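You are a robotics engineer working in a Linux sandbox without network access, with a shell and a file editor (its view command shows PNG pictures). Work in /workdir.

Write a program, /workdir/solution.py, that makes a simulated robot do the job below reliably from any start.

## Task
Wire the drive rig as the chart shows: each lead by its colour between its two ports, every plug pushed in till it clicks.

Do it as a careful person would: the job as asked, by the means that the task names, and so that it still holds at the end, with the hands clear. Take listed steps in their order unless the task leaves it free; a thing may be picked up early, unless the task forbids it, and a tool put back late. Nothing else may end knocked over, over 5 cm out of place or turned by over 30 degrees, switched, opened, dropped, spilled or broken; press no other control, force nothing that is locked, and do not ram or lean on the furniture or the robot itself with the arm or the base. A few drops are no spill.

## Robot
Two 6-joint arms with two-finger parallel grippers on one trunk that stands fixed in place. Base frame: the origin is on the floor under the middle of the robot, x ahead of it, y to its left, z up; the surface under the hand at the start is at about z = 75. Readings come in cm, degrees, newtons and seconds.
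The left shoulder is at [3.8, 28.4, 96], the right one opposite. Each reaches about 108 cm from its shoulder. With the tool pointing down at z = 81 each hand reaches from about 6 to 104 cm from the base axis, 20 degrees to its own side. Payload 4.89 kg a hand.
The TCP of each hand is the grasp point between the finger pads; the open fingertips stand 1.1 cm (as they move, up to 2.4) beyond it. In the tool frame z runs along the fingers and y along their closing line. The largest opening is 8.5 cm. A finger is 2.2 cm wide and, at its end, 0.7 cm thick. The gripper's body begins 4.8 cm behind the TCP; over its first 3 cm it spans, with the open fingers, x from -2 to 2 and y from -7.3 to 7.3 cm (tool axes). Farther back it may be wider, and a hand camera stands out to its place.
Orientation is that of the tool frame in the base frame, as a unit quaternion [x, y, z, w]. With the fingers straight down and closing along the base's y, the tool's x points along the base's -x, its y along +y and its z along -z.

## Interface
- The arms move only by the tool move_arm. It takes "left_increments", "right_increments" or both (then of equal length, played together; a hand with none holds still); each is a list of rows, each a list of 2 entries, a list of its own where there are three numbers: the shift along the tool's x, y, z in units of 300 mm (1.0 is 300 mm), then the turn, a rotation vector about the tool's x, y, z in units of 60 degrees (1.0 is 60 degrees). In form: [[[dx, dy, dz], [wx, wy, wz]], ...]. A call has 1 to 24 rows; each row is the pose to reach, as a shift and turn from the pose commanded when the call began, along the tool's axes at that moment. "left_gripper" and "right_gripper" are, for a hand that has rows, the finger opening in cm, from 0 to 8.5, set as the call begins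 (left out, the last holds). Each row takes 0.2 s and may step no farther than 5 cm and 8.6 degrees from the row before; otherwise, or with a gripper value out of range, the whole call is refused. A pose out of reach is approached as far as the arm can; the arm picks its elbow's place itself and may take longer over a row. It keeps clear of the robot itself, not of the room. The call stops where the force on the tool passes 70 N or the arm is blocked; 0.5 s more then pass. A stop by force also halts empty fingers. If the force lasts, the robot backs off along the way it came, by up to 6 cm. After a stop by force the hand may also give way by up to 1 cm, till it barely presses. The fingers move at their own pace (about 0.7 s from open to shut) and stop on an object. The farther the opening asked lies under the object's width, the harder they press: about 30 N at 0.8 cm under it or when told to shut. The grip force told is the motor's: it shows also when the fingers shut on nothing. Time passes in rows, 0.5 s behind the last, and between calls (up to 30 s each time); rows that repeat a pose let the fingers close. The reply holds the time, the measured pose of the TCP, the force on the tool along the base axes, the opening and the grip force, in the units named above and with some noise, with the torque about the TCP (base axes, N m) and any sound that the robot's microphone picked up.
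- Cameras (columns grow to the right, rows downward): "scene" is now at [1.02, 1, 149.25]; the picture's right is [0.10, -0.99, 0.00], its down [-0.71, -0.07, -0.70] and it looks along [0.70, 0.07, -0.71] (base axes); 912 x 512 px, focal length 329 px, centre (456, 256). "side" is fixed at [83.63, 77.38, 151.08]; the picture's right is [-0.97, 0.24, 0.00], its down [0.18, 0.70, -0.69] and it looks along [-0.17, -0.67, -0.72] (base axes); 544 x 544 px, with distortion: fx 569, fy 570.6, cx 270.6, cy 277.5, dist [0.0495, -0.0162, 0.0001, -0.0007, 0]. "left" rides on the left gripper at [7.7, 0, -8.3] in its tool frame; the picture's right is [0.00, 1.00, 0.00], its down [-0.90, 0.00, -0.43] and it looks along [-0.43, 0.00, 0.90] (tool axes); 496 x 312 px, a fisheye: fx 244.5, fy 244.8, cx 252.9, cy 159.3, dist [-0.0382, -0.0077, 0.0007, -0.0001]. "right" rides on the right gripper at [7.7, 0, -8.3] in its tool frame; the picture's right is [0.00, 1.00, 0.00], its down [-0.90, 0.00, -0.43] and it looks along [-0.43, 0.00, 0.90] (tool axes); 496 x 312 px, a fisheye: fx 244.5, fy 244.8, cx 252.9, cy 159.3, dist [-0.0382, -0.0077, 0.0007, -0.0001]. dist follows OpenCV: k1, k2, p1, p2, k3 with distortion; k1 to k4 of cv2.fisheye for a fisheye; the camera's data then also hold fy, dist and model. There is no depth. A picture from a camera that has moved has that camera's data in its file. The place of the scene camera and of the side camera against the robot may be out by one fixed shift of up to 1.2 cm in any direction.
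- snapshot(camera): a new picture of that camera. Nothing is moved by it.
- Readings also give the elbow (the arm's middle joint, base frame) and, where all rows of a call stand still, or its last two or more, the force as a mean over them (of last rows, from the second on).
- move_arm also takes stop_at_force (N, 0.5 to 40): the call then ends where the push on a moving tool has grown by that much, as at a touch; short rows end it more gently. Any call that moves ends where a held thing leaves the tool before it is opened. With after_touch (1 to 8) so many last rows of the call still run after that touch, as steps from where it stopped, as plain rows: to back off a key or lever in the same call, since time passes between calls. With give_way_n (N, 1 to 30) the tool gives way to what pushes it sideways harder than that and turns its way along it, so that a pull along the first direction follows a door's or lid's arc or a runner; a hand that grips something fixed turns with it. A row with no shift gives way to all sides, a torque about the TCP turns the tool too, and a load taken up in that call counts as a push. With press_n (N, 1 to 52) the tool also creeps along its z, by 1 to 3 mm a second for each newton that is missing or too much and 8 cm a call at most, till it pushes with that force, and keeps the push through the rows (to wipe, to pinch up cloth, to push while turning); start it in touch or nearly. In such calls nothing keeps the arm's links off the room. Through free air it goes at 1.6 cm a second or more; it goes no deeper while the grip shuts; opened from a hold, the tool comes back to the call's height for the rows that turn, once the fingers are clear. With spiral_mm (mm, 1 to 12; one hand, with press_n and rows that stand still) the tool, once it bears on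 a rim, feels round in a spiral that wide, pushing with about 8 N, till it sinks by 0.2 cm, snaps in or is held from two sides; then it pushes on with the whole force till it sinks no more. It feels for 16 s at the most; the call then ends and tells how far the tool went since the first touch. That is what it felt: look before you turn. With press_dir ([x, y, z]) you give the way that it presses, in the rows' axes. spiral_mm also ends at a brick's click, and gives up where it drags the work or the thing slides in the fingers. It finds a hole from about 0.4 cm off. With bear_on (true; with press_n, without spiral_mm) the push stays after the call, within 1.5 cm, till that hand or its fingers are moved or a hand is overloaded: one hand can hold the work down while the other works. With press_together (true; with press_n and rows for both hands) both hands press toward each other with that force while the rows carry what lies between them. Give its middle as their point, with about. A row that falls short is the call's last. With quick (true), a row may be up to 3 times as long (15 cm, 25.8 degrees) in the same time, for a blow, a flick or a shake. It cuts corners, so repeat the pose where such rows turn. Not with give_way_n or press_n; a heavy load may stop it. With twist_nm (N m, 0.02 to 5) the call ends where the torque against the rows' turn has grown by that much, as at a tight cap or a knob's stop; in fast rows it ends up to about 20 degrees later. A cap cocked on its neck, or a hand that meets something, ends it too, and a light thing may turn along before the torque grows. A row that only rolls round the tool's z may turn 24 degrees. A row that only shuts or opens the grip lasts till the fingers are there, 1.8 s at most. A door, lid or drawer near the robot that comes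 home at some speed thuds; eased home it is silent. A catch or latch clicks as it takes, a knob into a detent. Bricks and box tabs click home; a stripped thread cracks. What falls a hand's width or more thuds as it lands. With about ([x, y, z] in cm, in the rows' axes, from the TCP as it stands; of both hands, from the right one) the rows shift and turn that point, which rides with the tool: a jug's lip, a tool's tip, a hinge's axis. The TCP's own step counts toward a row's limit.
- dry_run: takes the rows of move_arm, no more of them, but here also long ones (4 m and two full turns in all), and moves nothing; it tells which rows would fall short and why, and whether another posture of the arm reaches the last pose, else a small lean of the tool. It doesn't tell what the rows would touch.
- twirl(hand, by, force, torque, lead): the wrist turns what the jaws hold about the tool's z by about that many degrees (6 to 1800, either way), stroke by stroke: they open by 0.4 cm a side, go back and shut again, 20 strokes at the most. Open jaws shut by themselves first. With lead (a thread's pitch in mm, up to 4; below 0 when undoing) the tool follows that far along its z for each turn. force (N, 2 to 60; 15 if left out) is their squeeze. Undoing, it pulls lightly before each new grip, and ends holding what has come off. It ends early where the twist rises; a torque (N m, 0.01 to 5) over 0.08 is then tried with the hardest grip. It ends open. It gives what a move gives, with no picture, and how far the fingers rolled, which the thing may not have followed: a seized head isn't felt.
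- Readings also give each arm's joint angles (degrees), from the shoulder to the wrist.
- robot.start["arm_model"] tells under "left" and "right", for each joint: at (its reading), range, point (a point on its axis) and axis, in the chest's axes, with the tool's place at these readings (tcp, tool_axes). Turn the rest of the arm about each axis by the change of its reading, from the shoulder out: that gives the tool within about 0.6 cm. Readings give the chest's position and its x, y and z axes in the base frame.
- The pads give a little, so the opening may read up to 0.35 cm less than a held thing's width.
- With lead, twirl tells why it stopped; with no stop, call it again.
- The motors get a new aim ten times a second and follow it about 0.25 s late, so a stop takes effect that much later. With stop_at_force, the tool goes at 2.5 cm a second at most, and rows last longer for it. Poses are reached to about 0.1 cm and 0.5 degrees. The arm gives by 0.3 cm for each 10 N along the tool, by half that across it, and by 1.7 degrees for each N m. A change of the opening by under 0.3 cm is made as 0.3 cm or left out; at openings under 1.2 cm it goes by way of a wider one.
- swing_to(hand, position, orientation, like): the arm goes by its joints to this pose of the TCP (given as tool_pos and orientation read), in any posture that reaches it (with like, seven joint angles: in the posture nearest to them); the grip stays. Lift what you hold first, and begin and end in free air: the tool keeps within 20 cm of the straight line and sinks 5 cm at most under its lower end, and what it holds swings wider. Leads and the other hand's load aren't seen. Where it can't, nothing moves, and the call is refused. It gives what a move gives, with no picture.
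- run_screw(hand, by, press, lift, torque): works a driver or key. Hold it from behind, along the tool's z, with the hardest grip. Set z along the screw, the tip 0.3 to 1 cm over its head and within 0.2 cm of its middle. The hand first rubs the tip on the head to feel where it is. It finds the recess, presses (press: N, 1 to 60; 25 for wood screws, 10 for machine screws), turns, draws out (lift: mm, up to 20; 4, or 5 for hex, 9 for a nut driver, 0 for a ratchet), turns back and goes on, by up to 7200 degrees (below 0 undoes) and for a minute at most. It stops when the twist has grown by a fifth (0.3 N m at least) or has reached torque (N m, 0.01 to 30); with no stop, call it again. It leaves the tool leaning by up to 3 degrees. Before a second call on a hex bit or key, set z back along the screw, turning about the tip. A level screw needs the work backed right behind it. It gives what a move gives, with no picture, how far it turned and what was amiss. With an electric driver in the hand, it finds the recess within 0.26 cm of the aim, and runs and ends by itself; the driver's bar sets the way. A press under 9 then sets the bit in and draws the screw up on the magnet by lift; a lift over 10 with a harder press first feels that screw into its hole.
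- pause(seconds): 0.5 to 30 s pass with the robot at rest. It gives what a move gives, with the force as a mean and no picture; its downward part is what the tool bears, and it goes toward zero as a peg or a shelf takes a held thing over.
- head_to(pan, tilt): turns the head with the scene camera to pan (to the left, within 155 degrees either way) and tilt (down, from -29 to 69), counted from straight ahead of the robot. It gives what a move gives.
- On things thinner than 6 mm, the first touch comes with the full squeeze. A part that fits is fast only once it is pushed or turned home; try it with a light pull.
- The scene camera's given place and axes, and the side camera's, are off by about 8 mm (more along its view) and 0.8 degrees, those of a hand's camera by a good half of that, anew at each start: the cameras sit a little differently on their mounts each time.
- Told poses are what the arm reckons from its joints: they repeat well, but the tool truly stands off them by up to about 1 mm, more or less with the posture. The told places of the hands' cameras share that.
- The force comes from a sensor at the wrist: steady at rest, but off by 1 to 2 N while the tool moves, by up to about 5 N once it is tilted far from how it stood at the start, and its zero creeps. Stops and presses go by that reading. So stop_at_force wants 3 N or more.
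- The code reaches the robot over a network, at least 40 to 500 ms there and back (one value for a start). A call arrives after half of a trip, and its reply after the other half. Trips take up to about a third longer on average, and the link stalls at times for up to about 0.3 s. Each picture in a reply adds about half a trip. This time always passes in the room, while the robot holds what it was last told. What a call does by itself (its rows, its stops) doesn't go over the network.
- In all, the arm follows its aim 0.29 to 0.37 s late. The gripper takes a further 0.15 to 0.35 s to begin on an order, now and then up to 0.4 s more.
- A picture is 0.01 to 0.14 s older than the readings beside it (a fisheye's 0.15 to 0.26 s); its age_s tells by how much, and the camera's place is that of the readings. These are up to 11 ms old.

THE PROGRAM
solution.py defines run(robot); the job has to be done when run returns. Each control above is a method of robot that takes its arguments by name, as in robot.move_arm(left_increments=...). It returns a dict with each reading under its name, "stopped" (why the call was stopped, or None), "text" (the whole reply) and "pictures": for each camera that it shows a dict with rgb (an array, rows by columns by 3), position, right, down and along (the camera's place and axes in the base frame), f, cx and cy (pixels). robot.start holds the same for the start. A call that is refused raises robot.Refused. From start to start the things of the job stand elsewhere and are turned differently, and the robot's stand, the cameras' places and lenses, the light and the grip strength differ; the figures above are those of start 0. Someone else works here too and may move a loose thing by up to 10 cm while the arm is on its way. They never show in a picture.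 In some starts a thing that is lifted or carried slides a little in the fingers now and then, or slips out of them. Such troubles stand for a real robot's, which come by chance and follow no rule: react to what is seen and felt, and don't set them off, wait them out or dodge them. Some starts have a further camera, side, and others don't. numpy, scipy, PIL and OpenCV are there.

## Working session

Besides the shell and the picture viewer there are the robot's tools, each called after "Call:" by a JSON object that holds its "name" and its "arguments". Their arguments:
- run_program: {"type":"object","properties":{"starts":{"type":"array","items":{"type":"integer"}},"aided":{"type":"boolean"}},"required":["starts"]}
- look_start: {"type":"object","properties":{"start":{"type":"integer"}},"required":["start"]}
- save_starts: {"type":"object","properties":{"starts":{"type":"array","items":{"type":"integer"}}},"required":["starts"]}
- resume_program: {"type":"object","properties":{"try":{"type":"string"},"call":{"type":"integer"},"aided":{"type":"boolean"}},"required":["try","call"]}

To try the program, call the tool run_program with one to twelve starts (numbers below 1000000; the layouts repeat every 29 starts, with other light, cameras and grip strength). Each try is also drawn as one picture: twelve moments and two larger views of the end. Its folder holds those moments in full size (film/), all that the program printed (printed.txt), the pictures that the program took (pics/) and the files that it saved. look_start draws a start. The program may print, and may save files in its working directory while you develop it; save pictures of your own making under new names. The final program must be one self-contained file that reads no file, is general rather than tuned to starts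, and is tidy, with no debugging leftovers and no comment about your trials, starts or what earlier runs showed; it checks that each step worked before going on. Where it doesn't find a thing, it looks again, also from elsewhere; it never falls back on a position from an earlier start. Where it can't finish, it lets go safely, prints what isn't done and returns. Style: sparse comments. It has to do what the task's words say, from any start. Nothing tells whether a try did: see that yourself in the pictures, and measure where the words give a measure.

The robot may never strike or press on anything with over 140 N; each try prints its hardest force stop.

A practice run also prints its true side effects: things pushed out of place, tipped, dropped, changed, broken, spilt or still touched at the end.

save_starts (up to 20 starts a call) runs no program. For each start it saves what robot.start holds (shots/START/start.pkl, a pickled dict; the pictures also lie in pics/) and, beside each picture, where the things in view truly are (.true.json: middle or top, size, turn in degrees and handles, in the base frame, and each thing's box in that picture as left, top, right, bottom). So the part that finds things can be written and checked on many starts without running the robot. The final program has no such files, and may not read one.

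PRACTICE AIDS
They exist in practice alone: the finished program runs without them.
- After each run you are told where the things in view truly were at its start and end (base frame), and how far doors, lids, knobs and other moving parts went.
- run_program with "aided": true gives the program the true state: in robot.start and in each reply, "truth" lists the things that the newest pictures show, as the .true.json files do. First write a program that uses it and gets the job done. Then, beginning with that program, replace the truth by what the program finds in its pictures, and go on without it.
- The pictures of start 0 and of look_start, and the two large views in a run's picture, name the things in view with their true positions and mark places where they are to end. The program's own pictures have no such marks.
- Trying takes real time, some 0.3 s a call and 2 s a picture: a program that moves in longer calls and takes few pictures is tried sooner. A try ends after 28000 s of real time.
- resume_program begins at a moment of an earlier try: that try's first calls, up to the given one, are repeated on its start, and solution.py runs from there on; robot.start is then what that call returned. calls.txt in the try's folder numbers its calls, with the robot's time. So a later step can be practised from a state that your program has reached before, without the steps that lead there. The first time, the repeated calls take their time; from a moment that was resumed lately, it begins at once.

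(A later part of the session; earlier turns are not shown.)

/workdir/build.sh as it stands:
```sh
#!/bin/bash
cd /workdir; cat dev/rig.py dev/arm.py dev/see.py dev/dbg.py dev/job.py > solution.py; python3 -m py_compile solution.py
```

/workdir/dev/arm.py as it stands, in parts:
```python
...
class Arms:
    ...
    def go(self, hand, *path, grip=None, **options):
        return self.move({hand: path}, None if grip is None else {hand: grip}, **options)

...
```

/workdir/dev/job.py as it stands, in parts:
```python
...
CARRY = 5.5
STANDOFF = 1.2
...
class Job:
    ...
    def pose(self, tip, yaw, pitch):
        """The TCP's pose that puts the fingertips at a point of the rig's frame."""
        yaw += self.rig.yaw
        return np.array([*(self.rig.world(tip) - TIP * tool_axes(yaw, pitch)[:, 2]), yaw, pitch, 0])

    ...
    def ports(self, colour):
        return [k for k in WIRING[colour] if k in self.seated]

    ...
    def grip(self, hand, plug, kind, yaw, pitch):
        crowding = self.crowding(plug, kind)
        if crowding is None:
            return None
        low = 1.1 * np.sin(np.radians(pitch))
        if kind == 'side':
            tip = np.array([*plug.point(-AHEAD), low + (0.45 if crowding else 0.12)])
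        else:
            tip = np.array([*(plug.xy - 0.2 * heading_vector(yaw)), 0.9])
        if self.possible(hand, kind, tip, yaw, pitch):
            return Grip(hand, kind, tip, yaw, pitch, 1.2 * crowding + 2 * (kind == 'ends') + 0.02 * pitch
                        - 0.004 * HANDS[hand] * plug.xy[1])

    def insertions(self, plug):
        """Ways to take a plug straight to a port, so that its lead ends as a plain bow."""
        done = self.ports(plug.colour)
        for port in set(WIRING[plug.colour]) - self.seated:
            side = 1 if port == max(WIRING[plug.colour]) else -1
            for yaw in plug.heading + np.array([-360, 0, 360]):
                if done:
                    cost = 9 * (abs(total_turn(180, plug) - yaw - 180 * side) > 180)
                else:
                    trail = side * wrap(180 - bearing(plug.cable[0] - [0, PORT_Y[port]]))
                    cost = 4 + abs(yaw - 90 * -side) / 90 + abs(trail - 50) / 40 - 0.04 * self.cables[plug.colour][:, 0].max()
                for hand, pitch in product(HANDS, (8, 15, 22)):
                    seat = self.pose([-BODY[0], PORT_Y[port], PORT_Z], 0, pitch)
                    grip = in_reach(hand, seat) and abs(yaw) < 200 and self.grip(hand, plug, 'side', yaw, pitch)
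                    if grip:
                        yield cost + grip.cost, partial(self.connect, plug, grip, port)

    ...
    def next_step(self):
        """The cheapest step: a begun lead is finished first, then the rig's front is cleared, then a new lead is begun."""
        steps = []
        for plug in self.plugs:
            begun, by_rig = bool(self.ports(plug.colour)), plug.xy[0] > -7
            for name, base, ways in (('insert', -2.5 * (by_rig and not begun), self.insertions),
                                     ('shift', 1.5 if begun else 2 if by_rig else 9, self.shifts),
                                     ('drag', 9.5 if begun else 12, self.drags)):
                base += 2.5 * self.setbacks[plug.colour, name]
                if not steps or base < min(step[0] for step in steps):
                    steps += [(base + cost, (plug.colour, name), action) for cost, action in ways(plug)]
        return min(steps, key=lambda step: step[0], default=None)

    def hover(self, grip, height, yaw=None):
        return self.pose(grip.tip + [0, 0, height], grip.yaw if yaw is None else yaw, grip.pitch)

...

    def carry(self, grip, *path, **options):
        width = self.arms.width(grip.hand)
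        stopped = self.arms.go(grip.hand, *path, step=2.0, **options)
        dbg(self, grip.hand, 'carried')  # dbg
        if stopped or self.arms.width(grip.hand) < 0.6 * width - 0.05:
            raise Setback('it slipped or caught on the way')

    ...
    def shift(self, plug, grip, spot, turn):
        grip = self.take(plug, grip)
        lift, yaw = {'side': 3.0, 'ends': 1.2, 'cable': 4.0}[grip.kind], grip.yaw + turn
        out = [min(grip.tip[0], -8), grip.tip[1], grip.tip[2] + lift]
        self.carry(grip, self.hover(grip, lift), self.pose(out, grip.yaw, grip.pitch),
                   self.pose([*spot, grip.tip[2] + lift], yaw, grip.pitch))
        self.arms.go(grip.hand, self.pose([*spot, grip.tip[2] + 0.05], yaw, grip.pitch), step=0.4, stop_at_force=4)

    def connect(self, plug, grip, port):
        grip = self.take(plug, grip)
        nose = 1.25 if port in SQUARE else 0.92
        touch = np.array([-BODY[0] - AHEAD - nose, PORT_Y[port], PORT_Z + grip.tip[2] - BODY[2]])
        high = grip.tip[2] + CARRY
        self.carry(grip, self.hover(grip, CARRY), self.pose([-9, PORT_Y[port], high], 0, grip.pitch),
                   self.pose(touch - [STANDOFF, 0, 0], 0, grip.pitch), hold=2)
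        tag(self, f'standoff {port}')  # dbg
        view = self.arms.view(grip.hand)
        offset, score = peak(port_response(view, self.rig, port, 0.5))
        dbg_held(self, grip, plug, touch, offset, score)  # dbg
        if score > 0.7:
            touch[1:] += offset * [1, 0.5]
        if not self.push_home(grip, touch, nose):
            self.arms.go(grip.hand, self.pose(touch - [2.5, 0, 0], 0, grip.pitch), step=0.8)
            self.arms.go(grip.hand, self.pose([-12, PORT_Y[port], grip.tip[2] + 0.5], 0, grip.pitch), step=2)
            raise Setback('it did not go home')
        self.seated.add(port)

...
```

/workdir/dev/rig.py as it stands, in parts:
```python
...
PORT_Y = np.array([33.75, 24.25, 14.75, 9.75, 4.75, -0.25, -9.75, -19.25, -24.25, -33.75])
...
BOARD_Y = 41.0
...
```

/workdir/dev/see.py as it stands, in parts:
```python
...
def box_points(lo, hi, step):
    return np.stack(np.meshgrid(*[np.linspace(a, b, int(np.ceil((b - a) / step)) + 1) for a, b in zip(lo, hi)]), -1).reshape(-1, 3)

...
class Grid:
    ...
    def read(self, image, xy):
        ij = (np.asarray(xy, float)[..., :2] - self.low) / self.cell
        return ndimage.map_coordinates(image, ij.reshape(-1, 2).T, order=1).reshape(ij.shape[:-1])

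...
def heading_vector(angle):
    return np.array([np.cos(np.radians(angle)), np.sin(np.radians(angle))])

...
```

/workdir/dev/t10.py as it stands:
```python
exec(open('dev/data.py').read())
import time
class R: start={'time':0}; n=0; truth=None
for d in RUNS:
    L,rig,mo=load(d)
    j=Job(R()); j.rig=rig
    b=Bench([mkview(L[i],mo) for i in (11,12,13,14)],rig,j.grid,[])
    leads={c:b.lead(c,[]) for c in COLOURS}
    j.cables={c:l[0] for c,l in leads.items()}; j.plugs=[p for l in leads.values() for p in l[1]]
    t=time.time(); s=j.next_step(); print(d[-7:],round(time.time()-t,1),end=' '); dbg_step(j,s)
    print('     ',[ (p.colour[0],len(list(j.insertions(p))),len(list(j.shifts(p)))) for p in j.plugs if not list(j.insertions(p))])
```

```bash
cd /workdir && sed -i 's/for a, b in zip(lo, hi)\]), -1).reshape(-1, 3)/for a, b in zip(lo, hi)]), -1).reshape(-1, len(lo))/' dev/see.py && ./build.sh && python3 dev/t10.py
```

```text
_start1 0.1 STEP ('blue', 'insert') cost 2.1 t 0 right side tip [ -5.79 -36.11   0.27] yaw -85 pitch 8 -> 7
      [('r', 0, 1), ('r', 0, 2)]
start10 0.1 STEP ('green', 'shift') cost 2.3 t 0 left side tip [-6.38 12.34  0.27] yaw -72 pitch 8 -> [-21.   0.] -25.0
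      [('r', 0, 2), ('r', 0, 1), ('b', 0, 1)]
start11 0.1 STEP ('white', 'insert') cost 4.8 t 0 right side tip [-11.71 -39.93   0.27] yaw -88 pitch 8 -> 9
      []
start12 0.1 STEP ('blue', 'shift') cost 3.5 t 0 right side tip [-6.95 -7.28  0.6 ] yaw -86 pitch 8 -> [-21.   6.] 18.0
      [('r', 0, 1), ('g', 0, 2), ('b', 0, 1)]
start14 0.1 STEP ('red', 'insert') cost 5.0 t 0 left side tip [-10.13  10.24   0.27] yaw -90 pitch 8 -> 2
      []
start15 0.1 STEP ('red', 'shift') cost 2.2 t 0 left side tip [-0.26 45.76  0.27] yaw 80 pitch 8 -> [-19.  40.] 37.0
      [('r', 0, 2), ('y', 0, 6), ('b', 0, 0), ('b', 0, 0), ('w', 0, 1)]
_start2 0.1 STEP ('red', 'insert') cost 1.9 t 0 left side tip [ 0.89 47.88  0.27] yaw 69 pitch 8 -> 0
      [('b', 0, 2), ('b', 0, 1), ('w', 0, 1)]
start24 0.1 STEP ('blue', 'shift') cost 4.4 t 0 right ends tip [ -4.7  -27.09   0.9 ] yaw 8 pitch 25 -> [-19. -26.] -27.0
      [('r', 0, 2), ('b', 0, 2)]
start26 0.1 STEP ('white', 'insert') cost 1.8 t 0 right side tip [ -3.02 -44.59   0.27] yaw -102 pitch 8 -> 9
      [('r', 0, 2), ('r', 0, 1)]
_start3 0.1 STEP ('white', 'shift') cost 2.3 t 0 right side tip [-6.3  -9.08  0.27] yaw 90 pitch 8 -> [-19. -12.] 25.0
      [('b', 0, 1), ('b', 0, 2), ('w', 0, 2)]
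_start8 0.1 STEP ('blue', 'shift') cost 2.2 t 0 right side tip [ -5.34 -43.07   0.27] yaw 92 pitch 8 -> [-21. -34.] -35.0
      [('r', 0, 2), ('g', 0, 1), ('b', 0, 3)]
_start9 0.1 STEP ('green', 'shift') cost 2.3 t 0 left side tip [-5.67  9.71  0.27] yaw -78 pitch 8 -> [-19.  -6.] -21.0
      [('r', 0, 0), ('r', 0, 2), ('b', 0, 2), ('b', 0, 1), ('w', 0, 0)]
```

```bash
cd /workdir && python3 - <<'E'
s=open('dev/job.py').read()
s=s.replace("""            tip = np.array([*(plug.xy - 0.2 * heading_vector(yaw)), 0.9])
""","""            back = np.clip(plug.xy[0] + 1.45, 0.2, 0.9) if abs(plug.xy[1]) < BOARD_Y + 3 else 0.2
            tip = np.array([*(plug.xy - back * heading_vector(yaw)), 0.85])
""")
s=s.replace("""        for plug in self.plugs:
            begun, by_rig = bool(self.ports(plug.colour)), plug.xy[0] > -7
            for name, base, ways in (('insert', -2.5 * (by_rig and not begun), self.insertions),
                                     ('shift', 1.5 if begun else 2 if by_rig else 9, self.shifts),
                                     ('drag', 9.5 if begun else 12, self.drags)):
""","""        close = [plug for plug in self.plugs if plug.xy[0] > -7 and abs(plug.xy[1]) < BOARD_Y + 2]
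        for plug in self.plugs:
            if self.ports(plug.colour):
                bases = (0, 2, 9)
            elif plug in close:
                bases = (4 if len(close) == 1 else 12, 5, 11)
            else:
                bases = (12 if close else 8, 14, 18)
            for name, base, ways in zip(('insert', 'shift', 'drag'), bases, (self.insertions, self.shifts, self.drags)):
""")
s=s.replace("cost = 4 + abs(yaw - 90 * -side) / 90","cost = abs(yaw + 90 * side) / 90")
s=s.replace("""        lift, yaw = {'side': 3.0, 'ends': 1.2, 'cable': 4.0}[grip.kind], grip.yaw + turn
        out = [min(grip.tip[0], -8), grip.tip[1], grip.tip[2] + lift]
        self.carry(grip, self.hover(grip, lift), self.pose(out, grip.yaw, grip.pitch),
                   self.pose([*spot, grip.tip[2] + lift], yaw, grip.pitch))
""","""        lift, yaw = {'side': 3.0, 'ends': 1.2, 'cable': 4.0}[grip.kind], grip.yaw + turn
        self.carry(grip, lift, self.pose([*spot, grip.tip[2] + lift], yaw, grip.pitch))
""")
s=s.replace("""    def carry(self, grip, *path, **options):
        width = self.arms.width(grip.hand)
        stopped = self.arms.go(grip.hand, *path, step=2.0, **options)
""","""    def carry(self, grip, lift, *path):
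        \"\"\"Lifts what the hand holds, draws it away from the rig and takes it along a path.\"\"\"
        width = self.arms.width(grip.hand)
        away = self.pose([min(grip.tip[0], -8), grip.tip[1], grip.tip[2] + lift], grip.yaw, grip.pitch)
        stopped = self.arms.go(grip.hand, self.hover(grip, lift), away, *path, step=2.0, hold=2)
""")
s=s.replace("""        high = grip.tip[2] + CARRY
        self.carry(grip, self.hover(grip, CARRY), self.pose([-9, PORT_Y[port], high], 0, grip.pitch),
                   self.pose(touch - [STANDOFF, 0, 0], 0, grip.pitch), hold=2)
""","""        self.carry(grip, CARRY, self.pose([-8, PORT_Y[port], grip.tip[2] + CARRY], 0, grip.pitch),
                   self.pose(touch - [STANDOFF, 0, 0], 0, grip.pitch))
""")
open('dev/job.py','w').write(s)
E
./build.sh && python3 dev/t10.py | grep STEP
```

```text
_start1 0.0 STEP ('blue', 'shift') cost 5.2 t 0 right side tip [ -5.79 -36.11   0.27] yaw -85 pitch 8 -> [-19. -30.] -28.0
start10 0.0 STEP ('green', 'shift') cost 5.3 t 0 left side tip [-6.38 12.34  0.27] yaw -72 pitch 8 -> [-21.   0.] -25.0
start11 0.1 STEP ('white', 'insert') cost 8.8 t 0 right side tip [-11.71 -39.93   0.27] yaw -88 pitch 8 -> 9
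start12 0.0 STEP ('blue', 'shift') cost 6.5 t 0 right side tip [-6.95 -7.28  0.6 ] yaw -86 pitch 8 -> [-21.   6.] 18.0
start14 0.1 STEP ('red', 'insert') cost 9.0 t 0 left side tip [-10.13  10.24   0.27] yaw -90 pitch 8 -> 2
start15 0.0 STEP ('red', 'shift') cost 5.3 t 0 left side tip [-5.74 13.84  0.27] yaw 81 pitch 8 -> [-21.   8.] -20.0
_start2 0.1 STEP ('blue', 'shift') cost 7.4 t 0 right ends tip [ -2.08 -30.97   0.85] yaw 2 pitch 25 -> [-19. -26.] -34.0
start24 0.0 STEP ('blue', 'shift') cost 7.4 t 0 right ends tip [ -4.7  -27.09   0.85] yaw 8 pitch 25 -> [-19. -26.] -27.0
start26 0.0 STEP ('blue', 'shift') cost 5.4 t 0 right side tip [-6.72 -0.74  0.27] yaw -84 pitch 8 -> [-19.   6.] 7.0
_start3 0.1 STEP ('white', 'shift') cost 5.3 t 0 right side tip [-6.3  -9.08  0.27] yaw 90 pitch 8 -> [-19. -12.] 25.0
_start8 0.0 STEP ('blue', 'shift') cost 5.3 t 0 right side tip [ -5.86 -10.87   0.27] yaw 88 pitch 8 -> [-19.   4.] 18.0
_start9 0.0 STEP ('green', 'shift') cost 5.3 t 0 left side tip [-5.67  9.71  0.27] yaw -78 pitch 8 -> [-19.  -6.] -21.0
```

Call:
{"name": "run_program", "arguments": {"starts": [11,14,1,15], "aided": true}}

```text
start 11: the program ran to its end; ended at 573 s after 419 calls; force stops 0; side effects: none; picture: runs/007_start11/film.png
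truly, at the start (base frame, cm): red lead middle [66.5, 23.0, 75.3]; red plug middle [62.2, 38.8, 75.7], turned 15.0 degrees; red plug middle [70.8, 7.1, 75.7], turned -165.0 degrees; yellow lead middle [57.9, -17.9, 75.3]; yellow plug middle [54.3, -1.9, 75.7], turned 13.0 degrees; yellow plug middle [61.5, -34.0, 75.7], turned -167.0 degrees; green lead middle [69.4, 36.2, 75.3]; green plug middle [73.3, 52.1, 75.7], turned -12.0 degrees; green plug middle [63.6, 20.9, 75.7], turned 153.0 degrees; blue lead middle [72.6, -10.1, 75.3]; blue plug middle [77.9, 5.6, 75.7], turned -19.0 degrees; blue plug middle [67.2, -25.8, 75.7], turned 161.0 degrees; white lead middle [72.6, -20.0, 75.3]; white plug middle [72.0, -3.4, 75.7], turned 1.0 degrees; white plug middle [73.3, -36.6, 75.7], turned -178.0 degrees
truly, at the end (base frame, cm): red lead middle [76.1, 27.7, 76.9]; red plug middle [83.5, 37.5, 78.6], turned -89.0 degrees; red plug middle [83.6, 18.5, 78.6], turned -90.0 degrees; yellow lead middle [75.3, 20.0, 76.9]; yellow plug middle [83.5, 28.0, 78.6], turned -90.0 degrees; yellow plug middle [83.5, 13.5, 78.6], turned -90.0 degrees; green lead middle [75.3, 1.8, 77.8]; green plug middle [83.5, 8.5, 78.6], turned -14.0 degrees; green plug middle [83.6, -6.0, 78.6], turned -90.0 degrees; blue lead middle [76.0, -6.0, 77.2]; blue plug middle [83.7, 3.5, 78.6], turned -90.0 degrees; blue plug middle [83.8, -15.5, 78.6], turned -90.0 degrees; white lead middle [74.8, -25.2, 76.9]; white plug middle [83.8, -20.5, 78.6], turned -90.0 degrees; white plug middle [83.7, -30.0, 78.6], turned -90.0 degrees; wiring chart middle [106.1, 5.0, 91.8], turned -90.0 degrees
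2 0.4 0.1] w 2.89 0.0  
   shut 520.0 tip [-19.14  12.19   0.27] ang [87.9  8.3 -0.2] F [0.2 0.8 0.4] w 1.41 32.7  
   carried 525.1 tip [-3.79  4.74  3.17] ang [ 0.3  8.1 -0.4] F [ 0.   0.3 -0.2] w 1.41 33.1  
   port off [ 0.04 -0.02] 0.80 inhand [-0.04  0.03  0.18] hd 3 tilt 90 z [77.9, 79.4]
   probe 0 0 526.3 tip [-2.99  4.8   3.19] ang [-0.5  7.5  0.1] F [-0.7  0.7  0.2] w 1.41 32.9  
      d -0.19 F -0.1 [ 0.1 -0.3 -0.4] [0.   0.01] []
      d -0.14 F 0.3 [-0.3 -0.5  0. ] [0. 0.] []
      d 0.02 F 0.4 [-0.4 -0.5  0.2] [-0.08 -0.01] []
      d 0.10 F 2.4 [-2.4 -0.5  0.2] [-0.09 -0.01] []
      d 0.17 F 5.0 [-5.  -0.6 -0.1] [-0.1  -0.05] []
      d 0.20 F 8.4 [-8.4  0.8 -0.9] [-0.08 -0.02] []
   probe 0 0.12 534.9 tip [-2.92  4.84  3.28] ang [ 0.2  7.8 -0.2] F [ 0.1  0.  -0.4] w 1.41 32.4  
      d -0.28 F 0.3 [-0.3 -0.5  0.5] [0.02 0.13] []
      d -0.08 F 0.9 [-0.9  0.   0.6] [0.03 0.12] []
      d 0.03 F 0.9 [-0.9  0.   0.9] [-0.01  0.14] []
      d 0.12 F 3.1 [-3.1 -0.1  1. ] [0.01 0.11] []
      d 0.17 F 4.6 [-4.6 -0.2  1.7] [0.01 0.09] []
      d 0.22 F 8.1 [-8.1  0.2  0.9] [-0.02  0.05] []
   probe 0 -0.12 543.4 tip [-2.91  4.79  3.14] ang [0.1 8.3 0.2] F [ 0.1  0.  -0.1] w 1.41 33.1  
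      d -0.23 F 0.1 [-0.1 -0.6  0.3] [-0.02 -0.16] []
      d -0.12 F 0.1 [-0.1  0.   0. ] [ 0.   -0.14] []
      d 0.09 F 1.8 [-1.8 -0.8  0.2] [-0.01 -0.14] []
      d 0.12 F 2.9 [-2.9 -0.6  0. ] [-0.01 -0.14] []
      d 0.19 F 5.2 [-5.2 -0.3  0.7] [-0.02 -0.15] []
      d 0.19 F 10.6 [-10.6   0.6   2.1] [-0.02 -0.14] []
   probe 0.11 0 552.1 tip [-2.97  4.83  3.16] ang [-0.4  7.8  0.1] F [-0.4 -0.5 -0.1] w 1.41 32.4  
      d -0.20 F 0.3 [-0.3  0.8  0.3] [ 0.06 -0.01] []
      d -0.08 F 0.3 [-0.3  0.4  0.4] [0.05 0.08] []
      d 0.02 F 0.2 [-0.2  0.7 -0.1] [0.08 0.07] []
      d 0.12 F 2.2 [-2.2  0.1  0.3] [0.06 0.04] []
      d 0.18 F 3.4 [-3.4  0.8  0.7] [0.06 0.02] []
      d 0.27 F 6.5 [-6.5  0.6  1.1] [ 0.04 -0.02] []
      d 0.35 F 9.9 [-9.9  0.5  0.5] [0.02 0.  ] []
      d 0.38 F 11.8 [-11.8  -0.3   1.5] [ 0.01 -0.01] []
      d 0.43 F 15.4 [-15.4   0.    2.5] [ 0.02 -0.01] []
      d 0.47 F 18.1 [-18.1   0.4   3. ] [ 0.02 -0.01] []
      d 0.55 F 21.2 [-21.2   0.7   3.7] [0.01 0.  ] []
      d 0.84 F 17.1 [-17.1   0.4   2.4] [ 0.01 -0.02] ['snap']
MAP 14 call 418 seated [0, 1, 2, 3, 4, 5, 6, 7, 8, 9] missing [] 
END seated [0, 1, 2, 3, 4, 5, 6, 7, 8, 9] t 571.9  r2:-1.37 r0:-1.45 y3:-1.47 y1:-1.46 g6:-1.39 g4:-1.48 b7:-1.39 b5:-1.48 w9:-1.50 w8:-1.40

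start 14: the program ran to its end; ended at 431 s after 294 calls; force stops 0; side effects: none; picture: runs/007_start14/film.png
truly, at the start (base frame, cm): red lead middle [75.0, 20.1, 75.4]; red plug middle [74.7, 36.5, 75.7], turned 1.0 degrees; red plug middle [75.0, 3.6, 75.7], turned -180.0 degrees; yellow lead middle [50.3, -15.2, 75.3]; yellow plug middle [50.2, 1.2, 75.7], turned 0.0 degrees; yellow plug middle [50.3, -31.6, 75.7], turned -180.0 degrees; green lead middle [74.5, 26.8, 75.3]; green plug middle [71.1, 42.9, 75.7], turned 12.0 degrees; green plug middle [77.8, 10.8, 75.7], turned -169.0 degrees; blue lead middle [63.4, -20.7, 75.3]; blue plug middle [61.6, -4.2, 75.7], turned 7.0 degrees; blue plug middle [65.4, -37.2, 75.7], turned -172.0 degrees; white lead middle [67.3, -13.8, 75.3]; white plug middle [68.9, 2.8, 75.7], turned -6.0 degrees; white plug middle [65.7, -30.3, 75.7], turned 176.0 degrees
truly, at the end (base frame, cm): red lead middle [76.0, 18.0, 77.1]; red plug middle [83.6, 27.5, 78.6], turned -90.0 degrees; red plug middle [83.5, 8.5, 78.6], turned -90.0 degrees; yellow lead middle [75.2, 10.8, 77.1]; yellow plug middle [83.6, 18.0, 78.6], turned -90.0 degrees; yellow plug middle [83.5, 3.5, 78.6], turned -90.0 degrees; green lead middle [75.3, -3.6, 76.3]; green plug middle [83.5, -1.5, 78.6], turned -90.0 degrees; green plug middle [81.0, 3.1, 75.7], turned -23.0 degrees; blue lead middle [76.1, -15.9, 77.3]; blue plug middle [83.8, -6.5, 78.6], turned -90.0 degrees; blue plug middle [83.8, -25.5, 78.6], turned -90.0 degrees; white lead middle [74.7, -35.2, 76.9]; white plug middle [83.7, -30.5, 78.6], turned -90.0 degrees; white plug middle [83.8, -40.0, 78.6], turned -90.0 degrees; wiring chart middle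 [105.7, -5.2, 91.8], turned -92.0 degrees
.3] F [ 1.   0.2 -1.1] w 1.51 39.3  
   port off [0.03 0.03] 0.98 inhand [0.01 0.05 0.11] hd 0 tilt 90 z [77.9, 79.3]
   probe 0 0 366.9 tip [-3.01  9.72  3.23] ang [ 0.1  7.7 -0.4] F [ 1.  -0.1 -0.9] w 1.51 39.3  
      d -0.27 F 0.1 [-0.1 -0.1 -0.7] [-0.04 -0.03] []
      d -0.17 F 0.1 [-0.1  0.4  0.1] [-0.03 -0.02] []
      d 0.04 F 1.2 [-1.2 -0.2 -0.7] [-0.02 -0.04] []
      d 0.13 F 3.2 [-3.2 -0.3  0. ] [-0.01 -0.03] []
      d 0.23 F 5.3 [-5.3  0.1  0.2] [-0.02 -0.04] []
      d 0.32 F 5.9 [-5.9 -0.5  0.6] [-0.08 -0.01] []
      d 0.36 F 8.3 [-8.3 -0.5  1.1] [-0.08 -0.03] []
      d 0.46 F 11.2 [-11.2  -0.4   1.7] [-0.06 -0.03] []
      d 0.54 F 14.2 [-14.2  -0.1   2.7] [-0.05 -0.02] []
      d 0.80 F 9.6 [-9.6 -0.3  1.1] [-0.08 -0.01] ['snap']
MAP 9 call 262 seated [0, 1, 2, 3, 5, 7, 8, 9] missing [] g(-7,17,-78) g(-14,49,103)
STEP ('green', 'insert') cost 11.1 t 384 left side tip [-13.82  48.69   0.27] yaw 103 pitch 8 -> 4
   close green [-13.96  49.09] 105 sc 0.88 err [ 0.08 -0.07] -0 z [75.0, 76.4]
   down 395.2 tip [-13.88  48.95   0.27] ang [105.    8.3  -0. ] F [ 0.5 -0.6  0.6] w 2.67 0.1  
   shut 396.8 tip [-13.88  48.94   0.29] ang [105.1   7.8   0. ] F [ 0.6 -0.5  0.1] w 1.51 38.5  
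   carried 404.7 tip [-3.77  4.72  3.16] ang [-0.7  7.9 -0.1] F [ 1.2 -0.5 -1.8] w 1.51 39.0  
   port off [0.04 0.02] 0.98 inhand [-0.23  0.01  0.12] hd -65 tilt 90 z [77.9, 79.3]
   probe 0 0 406.2 tip [-2.98  4.82  3.16] ang [-0.2  7.9 -0.1] F [ 0.9 -0.1 -0.9] w 1.51 39.2  
      d -0.23 F -0.3 [0.3 0.  0.4] [ 0.05 -0.04] []
      d -0.15 F 0.3 [-0.3  0.  -0.5] [ 0.05 -0.03] []
      d 0.04 F -0.5 [ 0.5  0.2 -0.1] [ 0.07 -0.04] []
      d 0.18 F -0.1 [ 0.1 -0.1 -0.1] [ 0.07 -0.01] []
      d 0.32 F 2.0 [-2.  -0.6  0.2] [-0.   -0.05] []
      d 0.41 F 4.2 [-4.2 -0.3  0.5] [-0.   -0.04] []
      d 0.43 F 6.3 [-6.3 -0.2  0.9] [-0.   -0.04] []
      d 0.57 F 6.5 [-6.5 -1.7  0.5] [-0.08 -0.03] []
      d 0.62 F 10.8 [-10.8  -1.2   0.8] [-0.08 -0.02] []
      d 0.67 F 13.9 [-13.9  -1.    1.4] [-0.08 -0.04] []
      d 0.70 F 15.1 [-15.1  -1.1   1.8] [-0.08 -0.04] []
      d 0.77 F 20.2 [-20.2   1.3   2. ] [-0.1  -0.02] []
      d 1.08 F 13.7 [-13.7   0.5   1. ] [-0.1  -0.02] ['snap']
MAP 10 call 290 seated [0, 1, 2, 3, 4, 5, 7, 8, 9] missing [] g(-4,9,68)
MAP 11 call 293 seated [0, 1, 2, 3, 4, 5, 7, 8, 9] missing [] g(-4,9,67)
END seated [0, 1, 2, 3, 4, 5, 7, 8, 9] t 429.8  r2:-1.49 r0:-1.45 y3:-1.47 y1:-1.42 g4:-1.45 g3:-3.97!! b7:-1.27 b5:-1.34 w9:-1.22 w8:-1.35

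start 1: the program ran to its end; ended at 549 s after 362 calls; force stops 0; side effects: none; picture: runs/007_start1/film.png
truly, at the start (base frame, cm): red lead middle [86.6, 12.6, 75.3]; red plug middle [87.2, 29.0, 75.7], turned -2.0 degrees; red plug middle [86.0, -3.8, 75.7], turned 178.0 degrees; yellow lead middle [60.8, -13.7, 75.3]; yellow plug middle [63.5, 2.5, 75.7], turned -10.0 degrees; yellow plug middle [58.0, -29.9, 75.7], turned 170.0 degrees; green lead middle [67.8, 22.4, 75.3]; green plug middle [65.3, 38.6, 75.7], turned 9.0 degrees; green plug middle [70.2, 6.2, 75.7], turned -171.0 degrees; blue lead middle [83.0, -21.2, 75.3]; blue plug middle [81.8, -4.7, 75.7], turned 4.0 degrees; blue plug middle [84.2, -37.8, 75.7], turned -176.0 degrees; white lead middle [68.5, -18.5, 75.3]; white plug middle [72.3, -2.3, 75.7], turned -13.0 degrees; white plug middle [64.6, -34.6, 75.7], turned 167.0 degrees
truly, at the end (base frame, cm): red lead middle [81.0, 22.9, 77.2]; red plug middle [88.5, 32.5, 78.6], turned -90.0 degrees; red plug middle [88.5, 13.5, 78.6], turned -90.0 degrees; yellow lead middle [80.1, 15.8, 77.1]; yellow plug middle [88.5, 23.0, 78.6], turned -90.0 degrees; yellow plug middle [88.5, 8.5, 78.6], turned -90.0 degrees; green lead middle [80.1, -3.8, 77.1]; green plug middle [88.5, 3.5, 78.6], turned -89.0 degrees; green plug middle [88.6, -11.0, 78.6], turned -90.0 degrees; blue lead middle [81.0, -11.0, 77.1]; blue plug middle [88.7, -1.5, 78.6], turned -90.0 degrees; blue plug middle [88.8, -20.5, 78.6], turned -90.0 degrees; white lead middle [79.7, -30.3, 76.9]; white plug middle [88.7, -25.5, 78.6], turned -90.0 degrees; white plug middle [88.8, -35.0, 78.6], turned -90.0 degrees; wiring chart middle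 [110.5, -2.0, 91.8], turned -91.0 degrees
.9 [-3.9  0.3  0.3] [ 0.03 -0.05] []
      d 0.22 F 9.4 [-9.4  0.8  1.8] [ 0.03 -0.04] []
   probe 0 0.12 484.3 tip [-2.93 24.24  3.25] ang [-0.1  8.4  0.5] F [ 0.6  0.3 -1.4] w 1.47 41.3  
      d -0.20 F -0.1 [ 0.1 -0.2  0. ] [-0.04  0.12] []
      d -0.13 F 0.2 [-0.2 -0.3 -0.3] [-0.02  0.13] []
      d 0.07 F 0.7 [-0.7 -0.5 -0.2] [-0.04  0.12] []
      d 0.16 F 2.3 [-2.3 -0.2 -0.3] [-0.04  0.11] []
      d 0.23 F 5.5 [-5.5  0.3  0.7] [-0.07  0.11] []
      d 0.31 F 6.2 [-6.2  0.2 -0.6] [-0.05  0.05] []
      d 0.38 F 8.9 [-8.9  0.4  0.6] [-0.02  0.03] []
      d 0.44 F 11.1 [-11.1   0.7   0.9] [-0.02  0.03] []
      d 0.51 F 14.3 [-14.3   1.3   0.9] [-0.03  0.04] []
      d 0.58 F 17.8 [-17.8   2.    1.1] [-0.01  0.04] []
      d 0.80 F 15.4 [-15.4   1.6   0.7] [-0.03  0.04] []
      d 0.86 F 17.2 [-17.2   1.5   1.2] [-0.02  0.05] ['snap']
MAP 12 call 333 seated [0, 1, 2, 4, 5, 6, 7, 8, 9] missing [] y(-24,3,-121)
STEP ('yellow', 'insert') cost 0.1 t 505 left side tip [-23.73   3.3    0.27] yaw -121 pitch 8 -> 3
   close yellow [-23.86   2.93] -117 sc 0.84 err [0.23 0.03] 2 z [75.0, 76.4]
   down 516.5 tip [-23.82   3.17   0.22] ang [-116.9    8.     0.2] F [ 0.2  0.4 -1.1] w 2.69 0.0  
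   shut 518.1 tip [-23.82   3.17   0.25] ang [-116.9    8.     0.2] F [-0.1  0.1 -0.7] w 1.5 41.5  
   carried 524.9 tip [-3.76  9.68  3.1 ] ang [ 0.1  8.  -0.4] F [ 0.5  0.2 -1.3] w 1.5 42.0  
   port off [-0.02 -0.  ] 0.95 inhand [-0.25  0.03  0.08] hd -0 tilt 90 z [77.9, 79.3]
   probe 0 0 526.4 tip [-2.95  9.76  3.18] ang [0.1 8.  0.3] F [ 0.5  0.1 -1.3] w 1.5 41.8  
      d -0.19 F -0.1 [ 0.1 -0.2  0.1] [0.01 0.04] []
      d -0.09 F 0.5 [-0.5 -0.4  0.1] [-0.01  0.03] []
      d 0.11 F 0.4 [-0.4 -0.4  0. ] [0.   0.04] []
      d 0.20 F 0.1 [-0.1  0.1 -0.2] [-0.03  0.03] []
      d 0.30 F 2.6 [-2.6  0.  -0.1] [-0.01  0.01] []
      d 0.41 F 5.4 [-5.4  0.7  1.2] [0.02 0.01] []
      d 0.48 F 8.7 [-8.7  1.   1.3] [-0.02 -0.01] []
      d 0.58 F 10.7 [-10.7   1.8   1.5] [ 0.04 -0.01] []
      d 0.63 F 12.9 [-12.9   1.9   1.5] [ 0.03 -0.  ] []
      d 0.67 F 15.5 [-15.5   2.2   2.6] [0.01 0.01] []
      d 0.70 F 18.6 [-18.6   3.2   2.7] [-0.    0.02] []
      d 0.93 F 16.6 [-16.6   2.7   2.1] [0.02 0.03] []
      d 1.05 F 17.7 [-17.7   2.9   2.4] [0.02 0.01] ['snap']
MAP 13 call 361 seated [0, 1, 2, 3, 4, 5, 6, 7, 8, 9] missing [] 
END seated [0, 1, 2, 3, 4, 5, 6, 7, 8, 9] t 547.8  r2:-1.45 r0:-1.42 y3:-1.46 y1:-1.44 g6:-1.39 g4:-1.47 b7:-1.40 b5:-1.48 w9:-1.43 w8:-1.51

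start 15: the program ran to its end; ended at 621 s after 343 calls; force stops 0; side effects: none; picture: runs/007_start15/film.png
truly, at the start (base frame, cm): red lead middle [87.0, 33.6, 75.3]; red plug middle [89.8, 49.8, 75.7], turned -10.0 degrees; red plug middle [84.2, 17.4, 75.7], turned 170.0 degrees; yellow lead middle [70.4, -24.8, 75.3]; yellow plug middle [66.9, -8.8, 75.7], turned 12.0 degrees; yellow plug middle [73.9, -40.9, 75.7], turned -168.0 degrees; green lead middle [74.5, 22.6, 75.3]; green plug middle [69.9, 38.3, 75.7], turned 16.0 degrees; green plug middle [79.0, 6.8, 75.7], turned -164.0 degrees; blue lead middle [89.0, -9.5, 75.3]; blue plug middle [89.2, 7.1, 75.7], turned -1.0 degrees; blue plug middle [88.8, -26.1, 75.7], turned 179.0 degrees; white lead middle [80.0, -3.7, 75.3]; white plug middle [73.5, 11.6, 75.7], turned 23.0 degrees; white plug middle [86.5, -18.9, 75.7], turned -157.0 degrees
truly, at the end (base frame, cm): red lead middle [81.0, 27.9, 77.2]; red plug middle [88.5, 37.5, 78.6], turned -90.0 degrees; red plug middle [88.6, 18.5, 78.6], turned -90.0 degrees; yellow lead middle [80.2, 20.8, 77.1]; yellow plug middle [88.6, 28.0, 78.6], turned -90.0 degrees; yellow plug middle [88.6, 13.5, 78.6], turned -90.0 degrees; green lead middle [80.2, 1.3, 76.8]; green plug middle [88.6, 8.5, 78.5], turned -90.0 degrees; green plug middle [88.6, -6.0, 78.6], turned -90.0 degrees; blue lead middle [81.2, -6.0, 77.0]; blue plug middle [88.8, 3.5, 78.6], turned -90.0 degrees; blue plug middle [88.8, -15.5, 78.6], turned -90.0 degrees; white lead middle [79.7, -25.2, 76.8]; white plug middle [88.8, -20.5, 78.6], turned -90.0 degrees; white plug middle [88.7, -30.0, 78.6], turned -90.0 degrees; wiring chart middle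 [111.1, 5.0, 91.8], turned -90.0 degrees
hut 539.8 tip [-22.88 -12.75   0.23] ang [103.3   8.    0. ] F [ 0.5 -0.2  0.7] w 1.48 32.6  
   carried 547.8 tip [-3.79 24.17  3.11] ang [ 0.   8.1 -0.1] F [-0.6  0.   0. ] w 1.52 33.1  
   port off [0.02 0.01] 0.94 inhand [-0.17  0.01 -0.07] hd 0 tilt 90 z [77.9, 79.3]
   probe 0 0 549.7 tip [-2.93 24.3   3.18] ang [-0.5  8.1 -0.1] F [-0.4 -0.1  0.1] w 1.52 33.2  
      d -0.19 F -0.2 [ 0.2  0.2 -0.1] [0.03 0.02] []
      d -0.09 F 0.1 [-0.1  0.2 -0.2] [0.04 0.05] []
      d 0.07 F 1.9 [-1.9  0.4 -0.4] [0.03 0.01] []
      d 0.13 F 3.9 [-3.9  0.2 -0.3] [0.04 0.06] []
      d 0.23 F 5.5 [-5.5  0.4 -0.2] [0.05 0.06] []
      d 0.31 F 8.3 [-8.3 -0.1 -0.5] [0.02 0.04] []
      d 0.36 F 11.2 [-11.2   0.1   0.5] [0.01 0.04] []
      d 0.43 F 13.7 [-13.7   0.4   1.2] [0.02 0.03] []
      d 0.49 F 16.9 [-16.9   0.7   1.3] [0.01 0.05] []
      d 0.69 F 15.5 [-15.5   0.7   1. ] [0.   0.06] []
      d 0.85 F 15.4 [-15.4   0.5   1.1] [0.01 0.05] ['snap']
MAP 16 call 316 seated [0, 1, 2, 4, 5, 6, 7, 8, 9] missing [] y(-20,1,-106)
STEP ('yellow', 'insert') cost 0.2 t 573 left side tip [-19.8    0.95   0.27] yaw -106 pitch 8 -> 3
   close yellow [-19.87   0.55] -108 sc 0.83 err [0.05 0.08] -1 z [75.0, 76.4]
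   down 586.0 tip [-19.72   0.78   0.26] ang [-108.5    8.    -0.3] F [0.1 0.1 1.1] w 2.7 0.1  
   shut 587.6 tip [-19.72   0.78   0.26] ang [-108.5    8.    -0.3] F [-0.2  0.1  1.2] w 1.52 32.7  
   carried 594.7 tip [-3.79  9.76  3.12] ang [-0.1  7.9 -0.3] F [-0.5  0.4  0.5] w 1.52 33.3  
   port off [0.01 0.06] 0.90 inhand [-0.12  0.02 -0.04] hd 0 tilt 90 z [77.9, 79.3]
   probe 0 0 596.6 tip [-2.96  9.79  3.27] ang [-0.2  7.9  0.2] F [-0.3  0.1 -0.2] w 1.52 32.5  
      d -0.20 F 0.3 [-0.3  0.3  0.3] [0.04 0.05] []
      d -0.03 F 0.1 [-0.1  0.1  0.4] [-0.02  0.05] []
      d 0.04 F 1.2 [-1.2  0.   0. ] [-0.03  0.05] []
      d 0.18 F 3.5 [-3.5 -0.2  0.2] [-0.04  0.03] []
      d 0.23 F 5.7 [-5.7  0.4 -0.2] [-0.03 -0.  ] []
      d 0.33 F 6.5 [-6.5  1.1 -2.1] [-0.01 -0.02] []
      d 0.40 F 9.6 [-9.6  0.5 -1.2] [ 0.03 -0.02] []
      d 0.50 F 12.4 [-12.4   0.7  -0.5] [ 0.02 -0.01] []
      d 0.54 F 14.8 [-14.8   2.7   0.2] [ 0.01 -0.01] []
      d 0.76 F 13.5 [-13.5   1.1  -0.4] [ 0.03 -0.01] []
      d 0.92 F 14.0 [-14.    1.    0.9] [ 0.04 -0.  ] ['snap']
MAP 17 call 342 seated [0, 1, 2, 3, 4, 5, 6, 7, 8, 9] missing [] 
END seated [0, 1, 2, 3, 4, 5, 6, 7, 8, 9] t 618.7  r2:-1.48 r0:-1.64 y3:-1.46 y1:-1.51 g6:-1.40 g4:-1.45 b7:-1.38 b5:-1.43 w9:-1.43 w8:-1.36
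```

```bash
cd /workdir && cat > dev/sum.py <<'E'
import sys,re,glob
for d in sorted(glob.glob(f'runs/{sys.argv[1]}')):
    print('==',d); out='';fs=[]
    for l in open(d+'/printed.txt'):
        l=l.rstrip()
        if l.startswith('STEP'):
            m=re.match(r"STEP \('(\w+)', '(\w+)'\) cost (\S+) t (\d+) (\w+) (\w+) tip (\[.*?\]) yaw (\S+) pitch (\d+) -> (.*)",l)
            out+=f"\n {m[4]} {m[1][0]} {m[2]} {m[5][0]} {m[6]} {' '.join(str(round(float(x))) for x in m[7][1:-1].split()[:2])} y{m[8]} p{m[9]} >{m[10]}"
        elif l.startswith('   shut'): out+=' w'+re.search(r' w (\S+)',l)[1]
        elif l.startswith('   probe'): out+=' |'; fs=[]
        elif l.startswith('      d '):
            t=l.split(); fs.append(float(t[3]))
            if 'snap' in l: out+=f'snap d{t[1]} F{max(fs):.0f}'
        elif l.startswith('   port off'): out+=' '+re.sub(r'\s+',' ',l[8:]).split(' hd')[0]
        elif l.startswith('MAP'):
            if 'missing []' not in l: out+='\n'+l
        elif l.startswith('   close'):
            if float(l.split('sc ')[1][:4])<0.6: out+=' closesc'+l.split('sc ')[1][:4]
        elif not l.startswith('  ') and not l.startswith('rig'): out+='\n'+l[:200]
    print(out)
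E
python3 dev/sum.py '007_*'
```

```text
== runs/007_start1

 29 b shift r side -6 -36 y-85 p8 >[-19. -30.] -28.0 w1.5
 60 r shift l ends -3 30 y-4 p25 >[-19.  40.] 24.0 w2.8
 88 b insert r side -8 -1 y96 p8 >5 w1.47 off [-0.06 0.03] 0.71 inhand [0.06 0.03 0.01] |snap d1.11 F10
 134 b insert r side -19 -24 y-102 p8 >7 w1.47 off [-0.15 0.02] 0.66 inhand [-0.09 0.01 -0.02] |snap d1.13 F17
 182 r insert l side -7 10 y-70 p8 >2 w1.5 off [-0.02 0. ] 0.94 inhand [-0.23 -0.01 0.03] |snap d1.08 F12
 225 r insert l side -19 39 y104 p8 >0 w1.5 off [-0.02 0.01] 0.91 inhand [-0.1 -0.01 0.01] |snap d0.95 F16
 271 w insert r side -25 -33 y-104 p8 >9 w1.47 off [-0.13 -0.03] 0.75 inhand [-0.09 -0.03 -0.01] |snap d1.23 F18
 319 w insert r side -18 -9 y99 p8 >8 w1.47 off [-0.09 -0.03] 0.72 inhand [ 0.03 -0.05 -0.03] | |snap d1.06 F12
 371 g insert r side -20 8 y-82 p8 >6 w1.47 off [0.03 0.03] 0.96 inhand [-0.05 0.02 0.07] |snap d0.92 F10
 412 g insert l side -20 13 y108 p8 >4 w1.47 off [-0.01 -0.04] 0.94 inhand [0.06 0.03 0.01] |snap d0.77 F18
 454 y insert l side -27 3 y80 p8 >1 w1.5 off [ 0.02 -0.03] 0.94 inhand [-0.04 0.03 -0.03] | |snap d0.86 F18
 505 y insert l side -24 3 y-121 p8 >3 w1.5 off [-0.02 -0. ] 0.95 inhand [-0.25 0.03 0.08] |snap d1.05 F19
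END seated [0, 1, 2, 3, 4, 5, 6, 7, 8, 9] t 547.8  r2:-1.45 r0:-1.42 y3:-1.46 y1:-1.44 g6:-1.39 g4:-1.47 b7:-1.40 b5:-1.48 w9:-1.43 w8:-1.51
== runs/007_start11

 22 w insert r side -12 -40 y-86 p8 >9 w1.48 off [ 0.03 -0.02] 0.84 inhand [0.01 0.02 0.04] |snap d1.20 F9
 59 w insert r side -13 -9 y81 p8 >8 w1.48 off [0.01 0.01] 0.73 inhand [-0.01 0.02 0.06] |snap d1.22 F16
 98 b insert l side -7 1 y68 p8 >5 w1.52 off [-0.05 0.09] 0.58 inhand [ 0.04 -0.01 0.05] |snap d1.15 F9
 134 b insert r side -18 -25 y-99 p8 >7 w1.52 off [0. 0.03] 0.60 inhand [-0.06 -0.04 0.05] |snap d1.26 F16
 173 r insert l side -14 4 y-73 p8 >2 w1.48 off [-0.01 -0.01] 0.93 inhand [-0.21 -0.03 0.02] |snap d1.12 F9
 209 r insert l side -23 35 y99 p8 >0 w1.52 off [-0.04 0.02] 0.92 inhand [ 0.05 -0.03 0.05] |snap d0.80 F12
 245 y insert l side -31 -6 y101 p8 >1 w1.48 off [-0.01 -0.03] 0.93 inhand [-0.05 -0.01 0.05] |snap d0.81 F12
 282 y insert l side -21 1 y-110 p8 >3 w1.52 off [ 0.01 -0. ] 0.91 inhand [-0.29 0.01 0.08] |snap d1.15 F16
 322 g insert l side -18 18 y-135 p8 >6 w1.48 off [0.01 0.01] 0.89 inhand [-0.15 -0.03 0.03] |snap d1.01 F14
 363 g drag l cable -9 4 y-90 p0 >[-15.  -6.] 81.0 w0.19
 385 g insert l side -26 5 y105 p8 >4 w1.41 off [0.03 0.02] 0.81 inhand [0.09 0.03 0.1 ] | | | | | | | | |
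green lead: it did not go home
 485 g shift l side -12 6 y30 p8 >[-19.  12.] 70.0 w1.41
 509 g insert l side -19 12 y88 p8 >4 w1.41 off [ 0.04 -0.02] 0.80 inhand [-0.04 0.03 0.18] | | | |snap d0.84 F21
END seated [0, 1, 2, 3, 4, 5, 6, 7, 8, 9] t 571.9  r2:-1.37 r0:-1.45 y3:-1.47 y1:-1.46 g6:-1.39 g4:-1.48 b7:-1.39 b5:-1.48 w9:-1.50 w8:-1.40
== runs/007_start14

 29 r insert l side -10 10 y-90 p8 >2 w1.49 off [ 0.03 -0.01] 0.98 inhand [ 0.04 -0. 0.1 ] |snap d0.78 F16
 71 r insert l side -10 41 y82 p8 >0 w1.51 off [ 0.01 -0.05] 0.93 inhand [-0.22 0.07 0.14] |snap d1.06 F17
 115 b insert r side -20 -31 y-82 p8 >7 w1.49 off [0.01 0.02] 0.83 inhand [-0.02 0.01 0.1 ] |snap d1.25 F19
 160 b insert l side -23 1 y110 p8 >5 w1.51 off [-0. 0.07] 0.86 inhand [-0.1 0.05 0.13] |snap d1.37 F11
 208 w insert r side -19 -24 y-92 p8 >9 w1.49 off [0.01 0.03] 0.86 inhand [-0.03 -0.06 0.16] |snap d1.42 F18
 258 w insert r side -17 -9 y96 p8 >8 w1.51 off [-0.06 0.03] 0.68 inhand [ 0. -0.05 0.1 ] |snap d1.27 F12
 303 y insert l side -35 7 y88 p8 >1 w1.51 off [ 0.04 -0. ] 0.97 inhand [-0.23 0.01 0.09] |snap d1.08 F18
 345 y insert l side -25 5 y-125 p8 >3 w1.49 off [0.03 0.03] 0.98 inhand [0.01 0.05 0.11] |snap d0.80 F14
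 384 g insert l side -14 49 y103 p8 >4 w1.51 off [0.04 0.02] 0.98 inhand [-0.23 0.01 0.12] |snap d1.08 F20
END seated [0, 1, 2, 3, 4, 5, 7, 8, 9] t 429.8  r2:-1.49 r0:-1.45 y3:-1.47 y1:-1.42 g4:-1.45 g3:-3.97!! b7:-1.27 b5:-1.34 w9:-1.22 w8:-1.35
== runs/007_start15

 29 r shift l side -6 14 y79 p8 >[-21.   8.] -18.0
red lead: no room to take it
 43 b shift r ends -1 -30 y-0 p25 >[-15. -26.] -27.0 w2.81
 69 r shift l side -6 14 y82 p8 >[-21.   8.] -21.0
red lead: no room to take it
 83 r shift l side -6 14 y81 p8 >[-21.   8.] -20.0
red lead: no room to take it
 97 b shift l ends -1 3 y-2 p25 >[-21.   4.] 15.0 closesc0.56
blue lead: no room to take it
 110 r insert l side 0 46 y80 p8 >0 w1.52 off [-0. -0.01] 0.94 inhand [-0.12 -0.03 -0.08] |snap d0.78 F13
 156 r insert l side -6 13 y-36 p8 >2 w1.48 off [0.04 0.04] 0.96 inhand [-0.14 -0.02 -0.1 ] |snap d0.96 F12
 199 b insert r side -14 -26 y-121 p8 >7 w1.52 off [0. 0.02] 0.62 inhand [-0.09 0.02 -0.08] |snap d1.37 F9
 249 b drag l cable -7 -1 y54 p0 >[-17.  -4.] 82.0 w0.27
 280 b insert l side -21 1 y103 p8 >5 w1.48 off [-0.01 0.07] 0.77 inhand [ 0.02 0.03 -0.16] |snap d1.16 F14
 328 w insert r side -12 -20 y-132 p8 >9 w1.48 off [0.07 0.06] 0.78 inhand [-0.28 -0.01 -0.17] |snap d1.58 F28
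 386 w insert r side -16 -9 y93 p8 >8 w1.48 off [-0.01 0.03] 0.73 inhand [-0.21 0. -0.13] |snap d1.43 F9
 436 g insert r side -11 3 y-73 p8 >6 w1.52 off [ 0.01 -0.01] 0.94 inhand [-0.01 0.07 -0.01] |snap d0.87 F18
 481 g insert l side -18 14 y99 p8 >4 w1.48 off [-0. 0.02] 0.83 inhand [-0.01 0.02 -0.22] |snap d0.80 F13
 526 y insert l side -23 -13 y99 p8 >1 w1.48 off [0.02 0.01] 0.94 inhand [-0.17 0.01 -0.07] |snap d0.85 F17
 573 y insert l side -20 1 y-106 p8 >3 w1.52 off [0.01 0.06] 0.90 inhand [-0.12 0.02 -0.04] |snap d0.92 F15
END seated [0, 1, 2, 3, 4, 5, 6, 7, 8, 9] t 618.7  r2:-1.48 r0:-1.64 y3:-1.46 y1:-1.51 g6:-1.40 g4:-1.45 b7:-1.38 b5:-1.43 w9:-1.43 w8:-1.36
```

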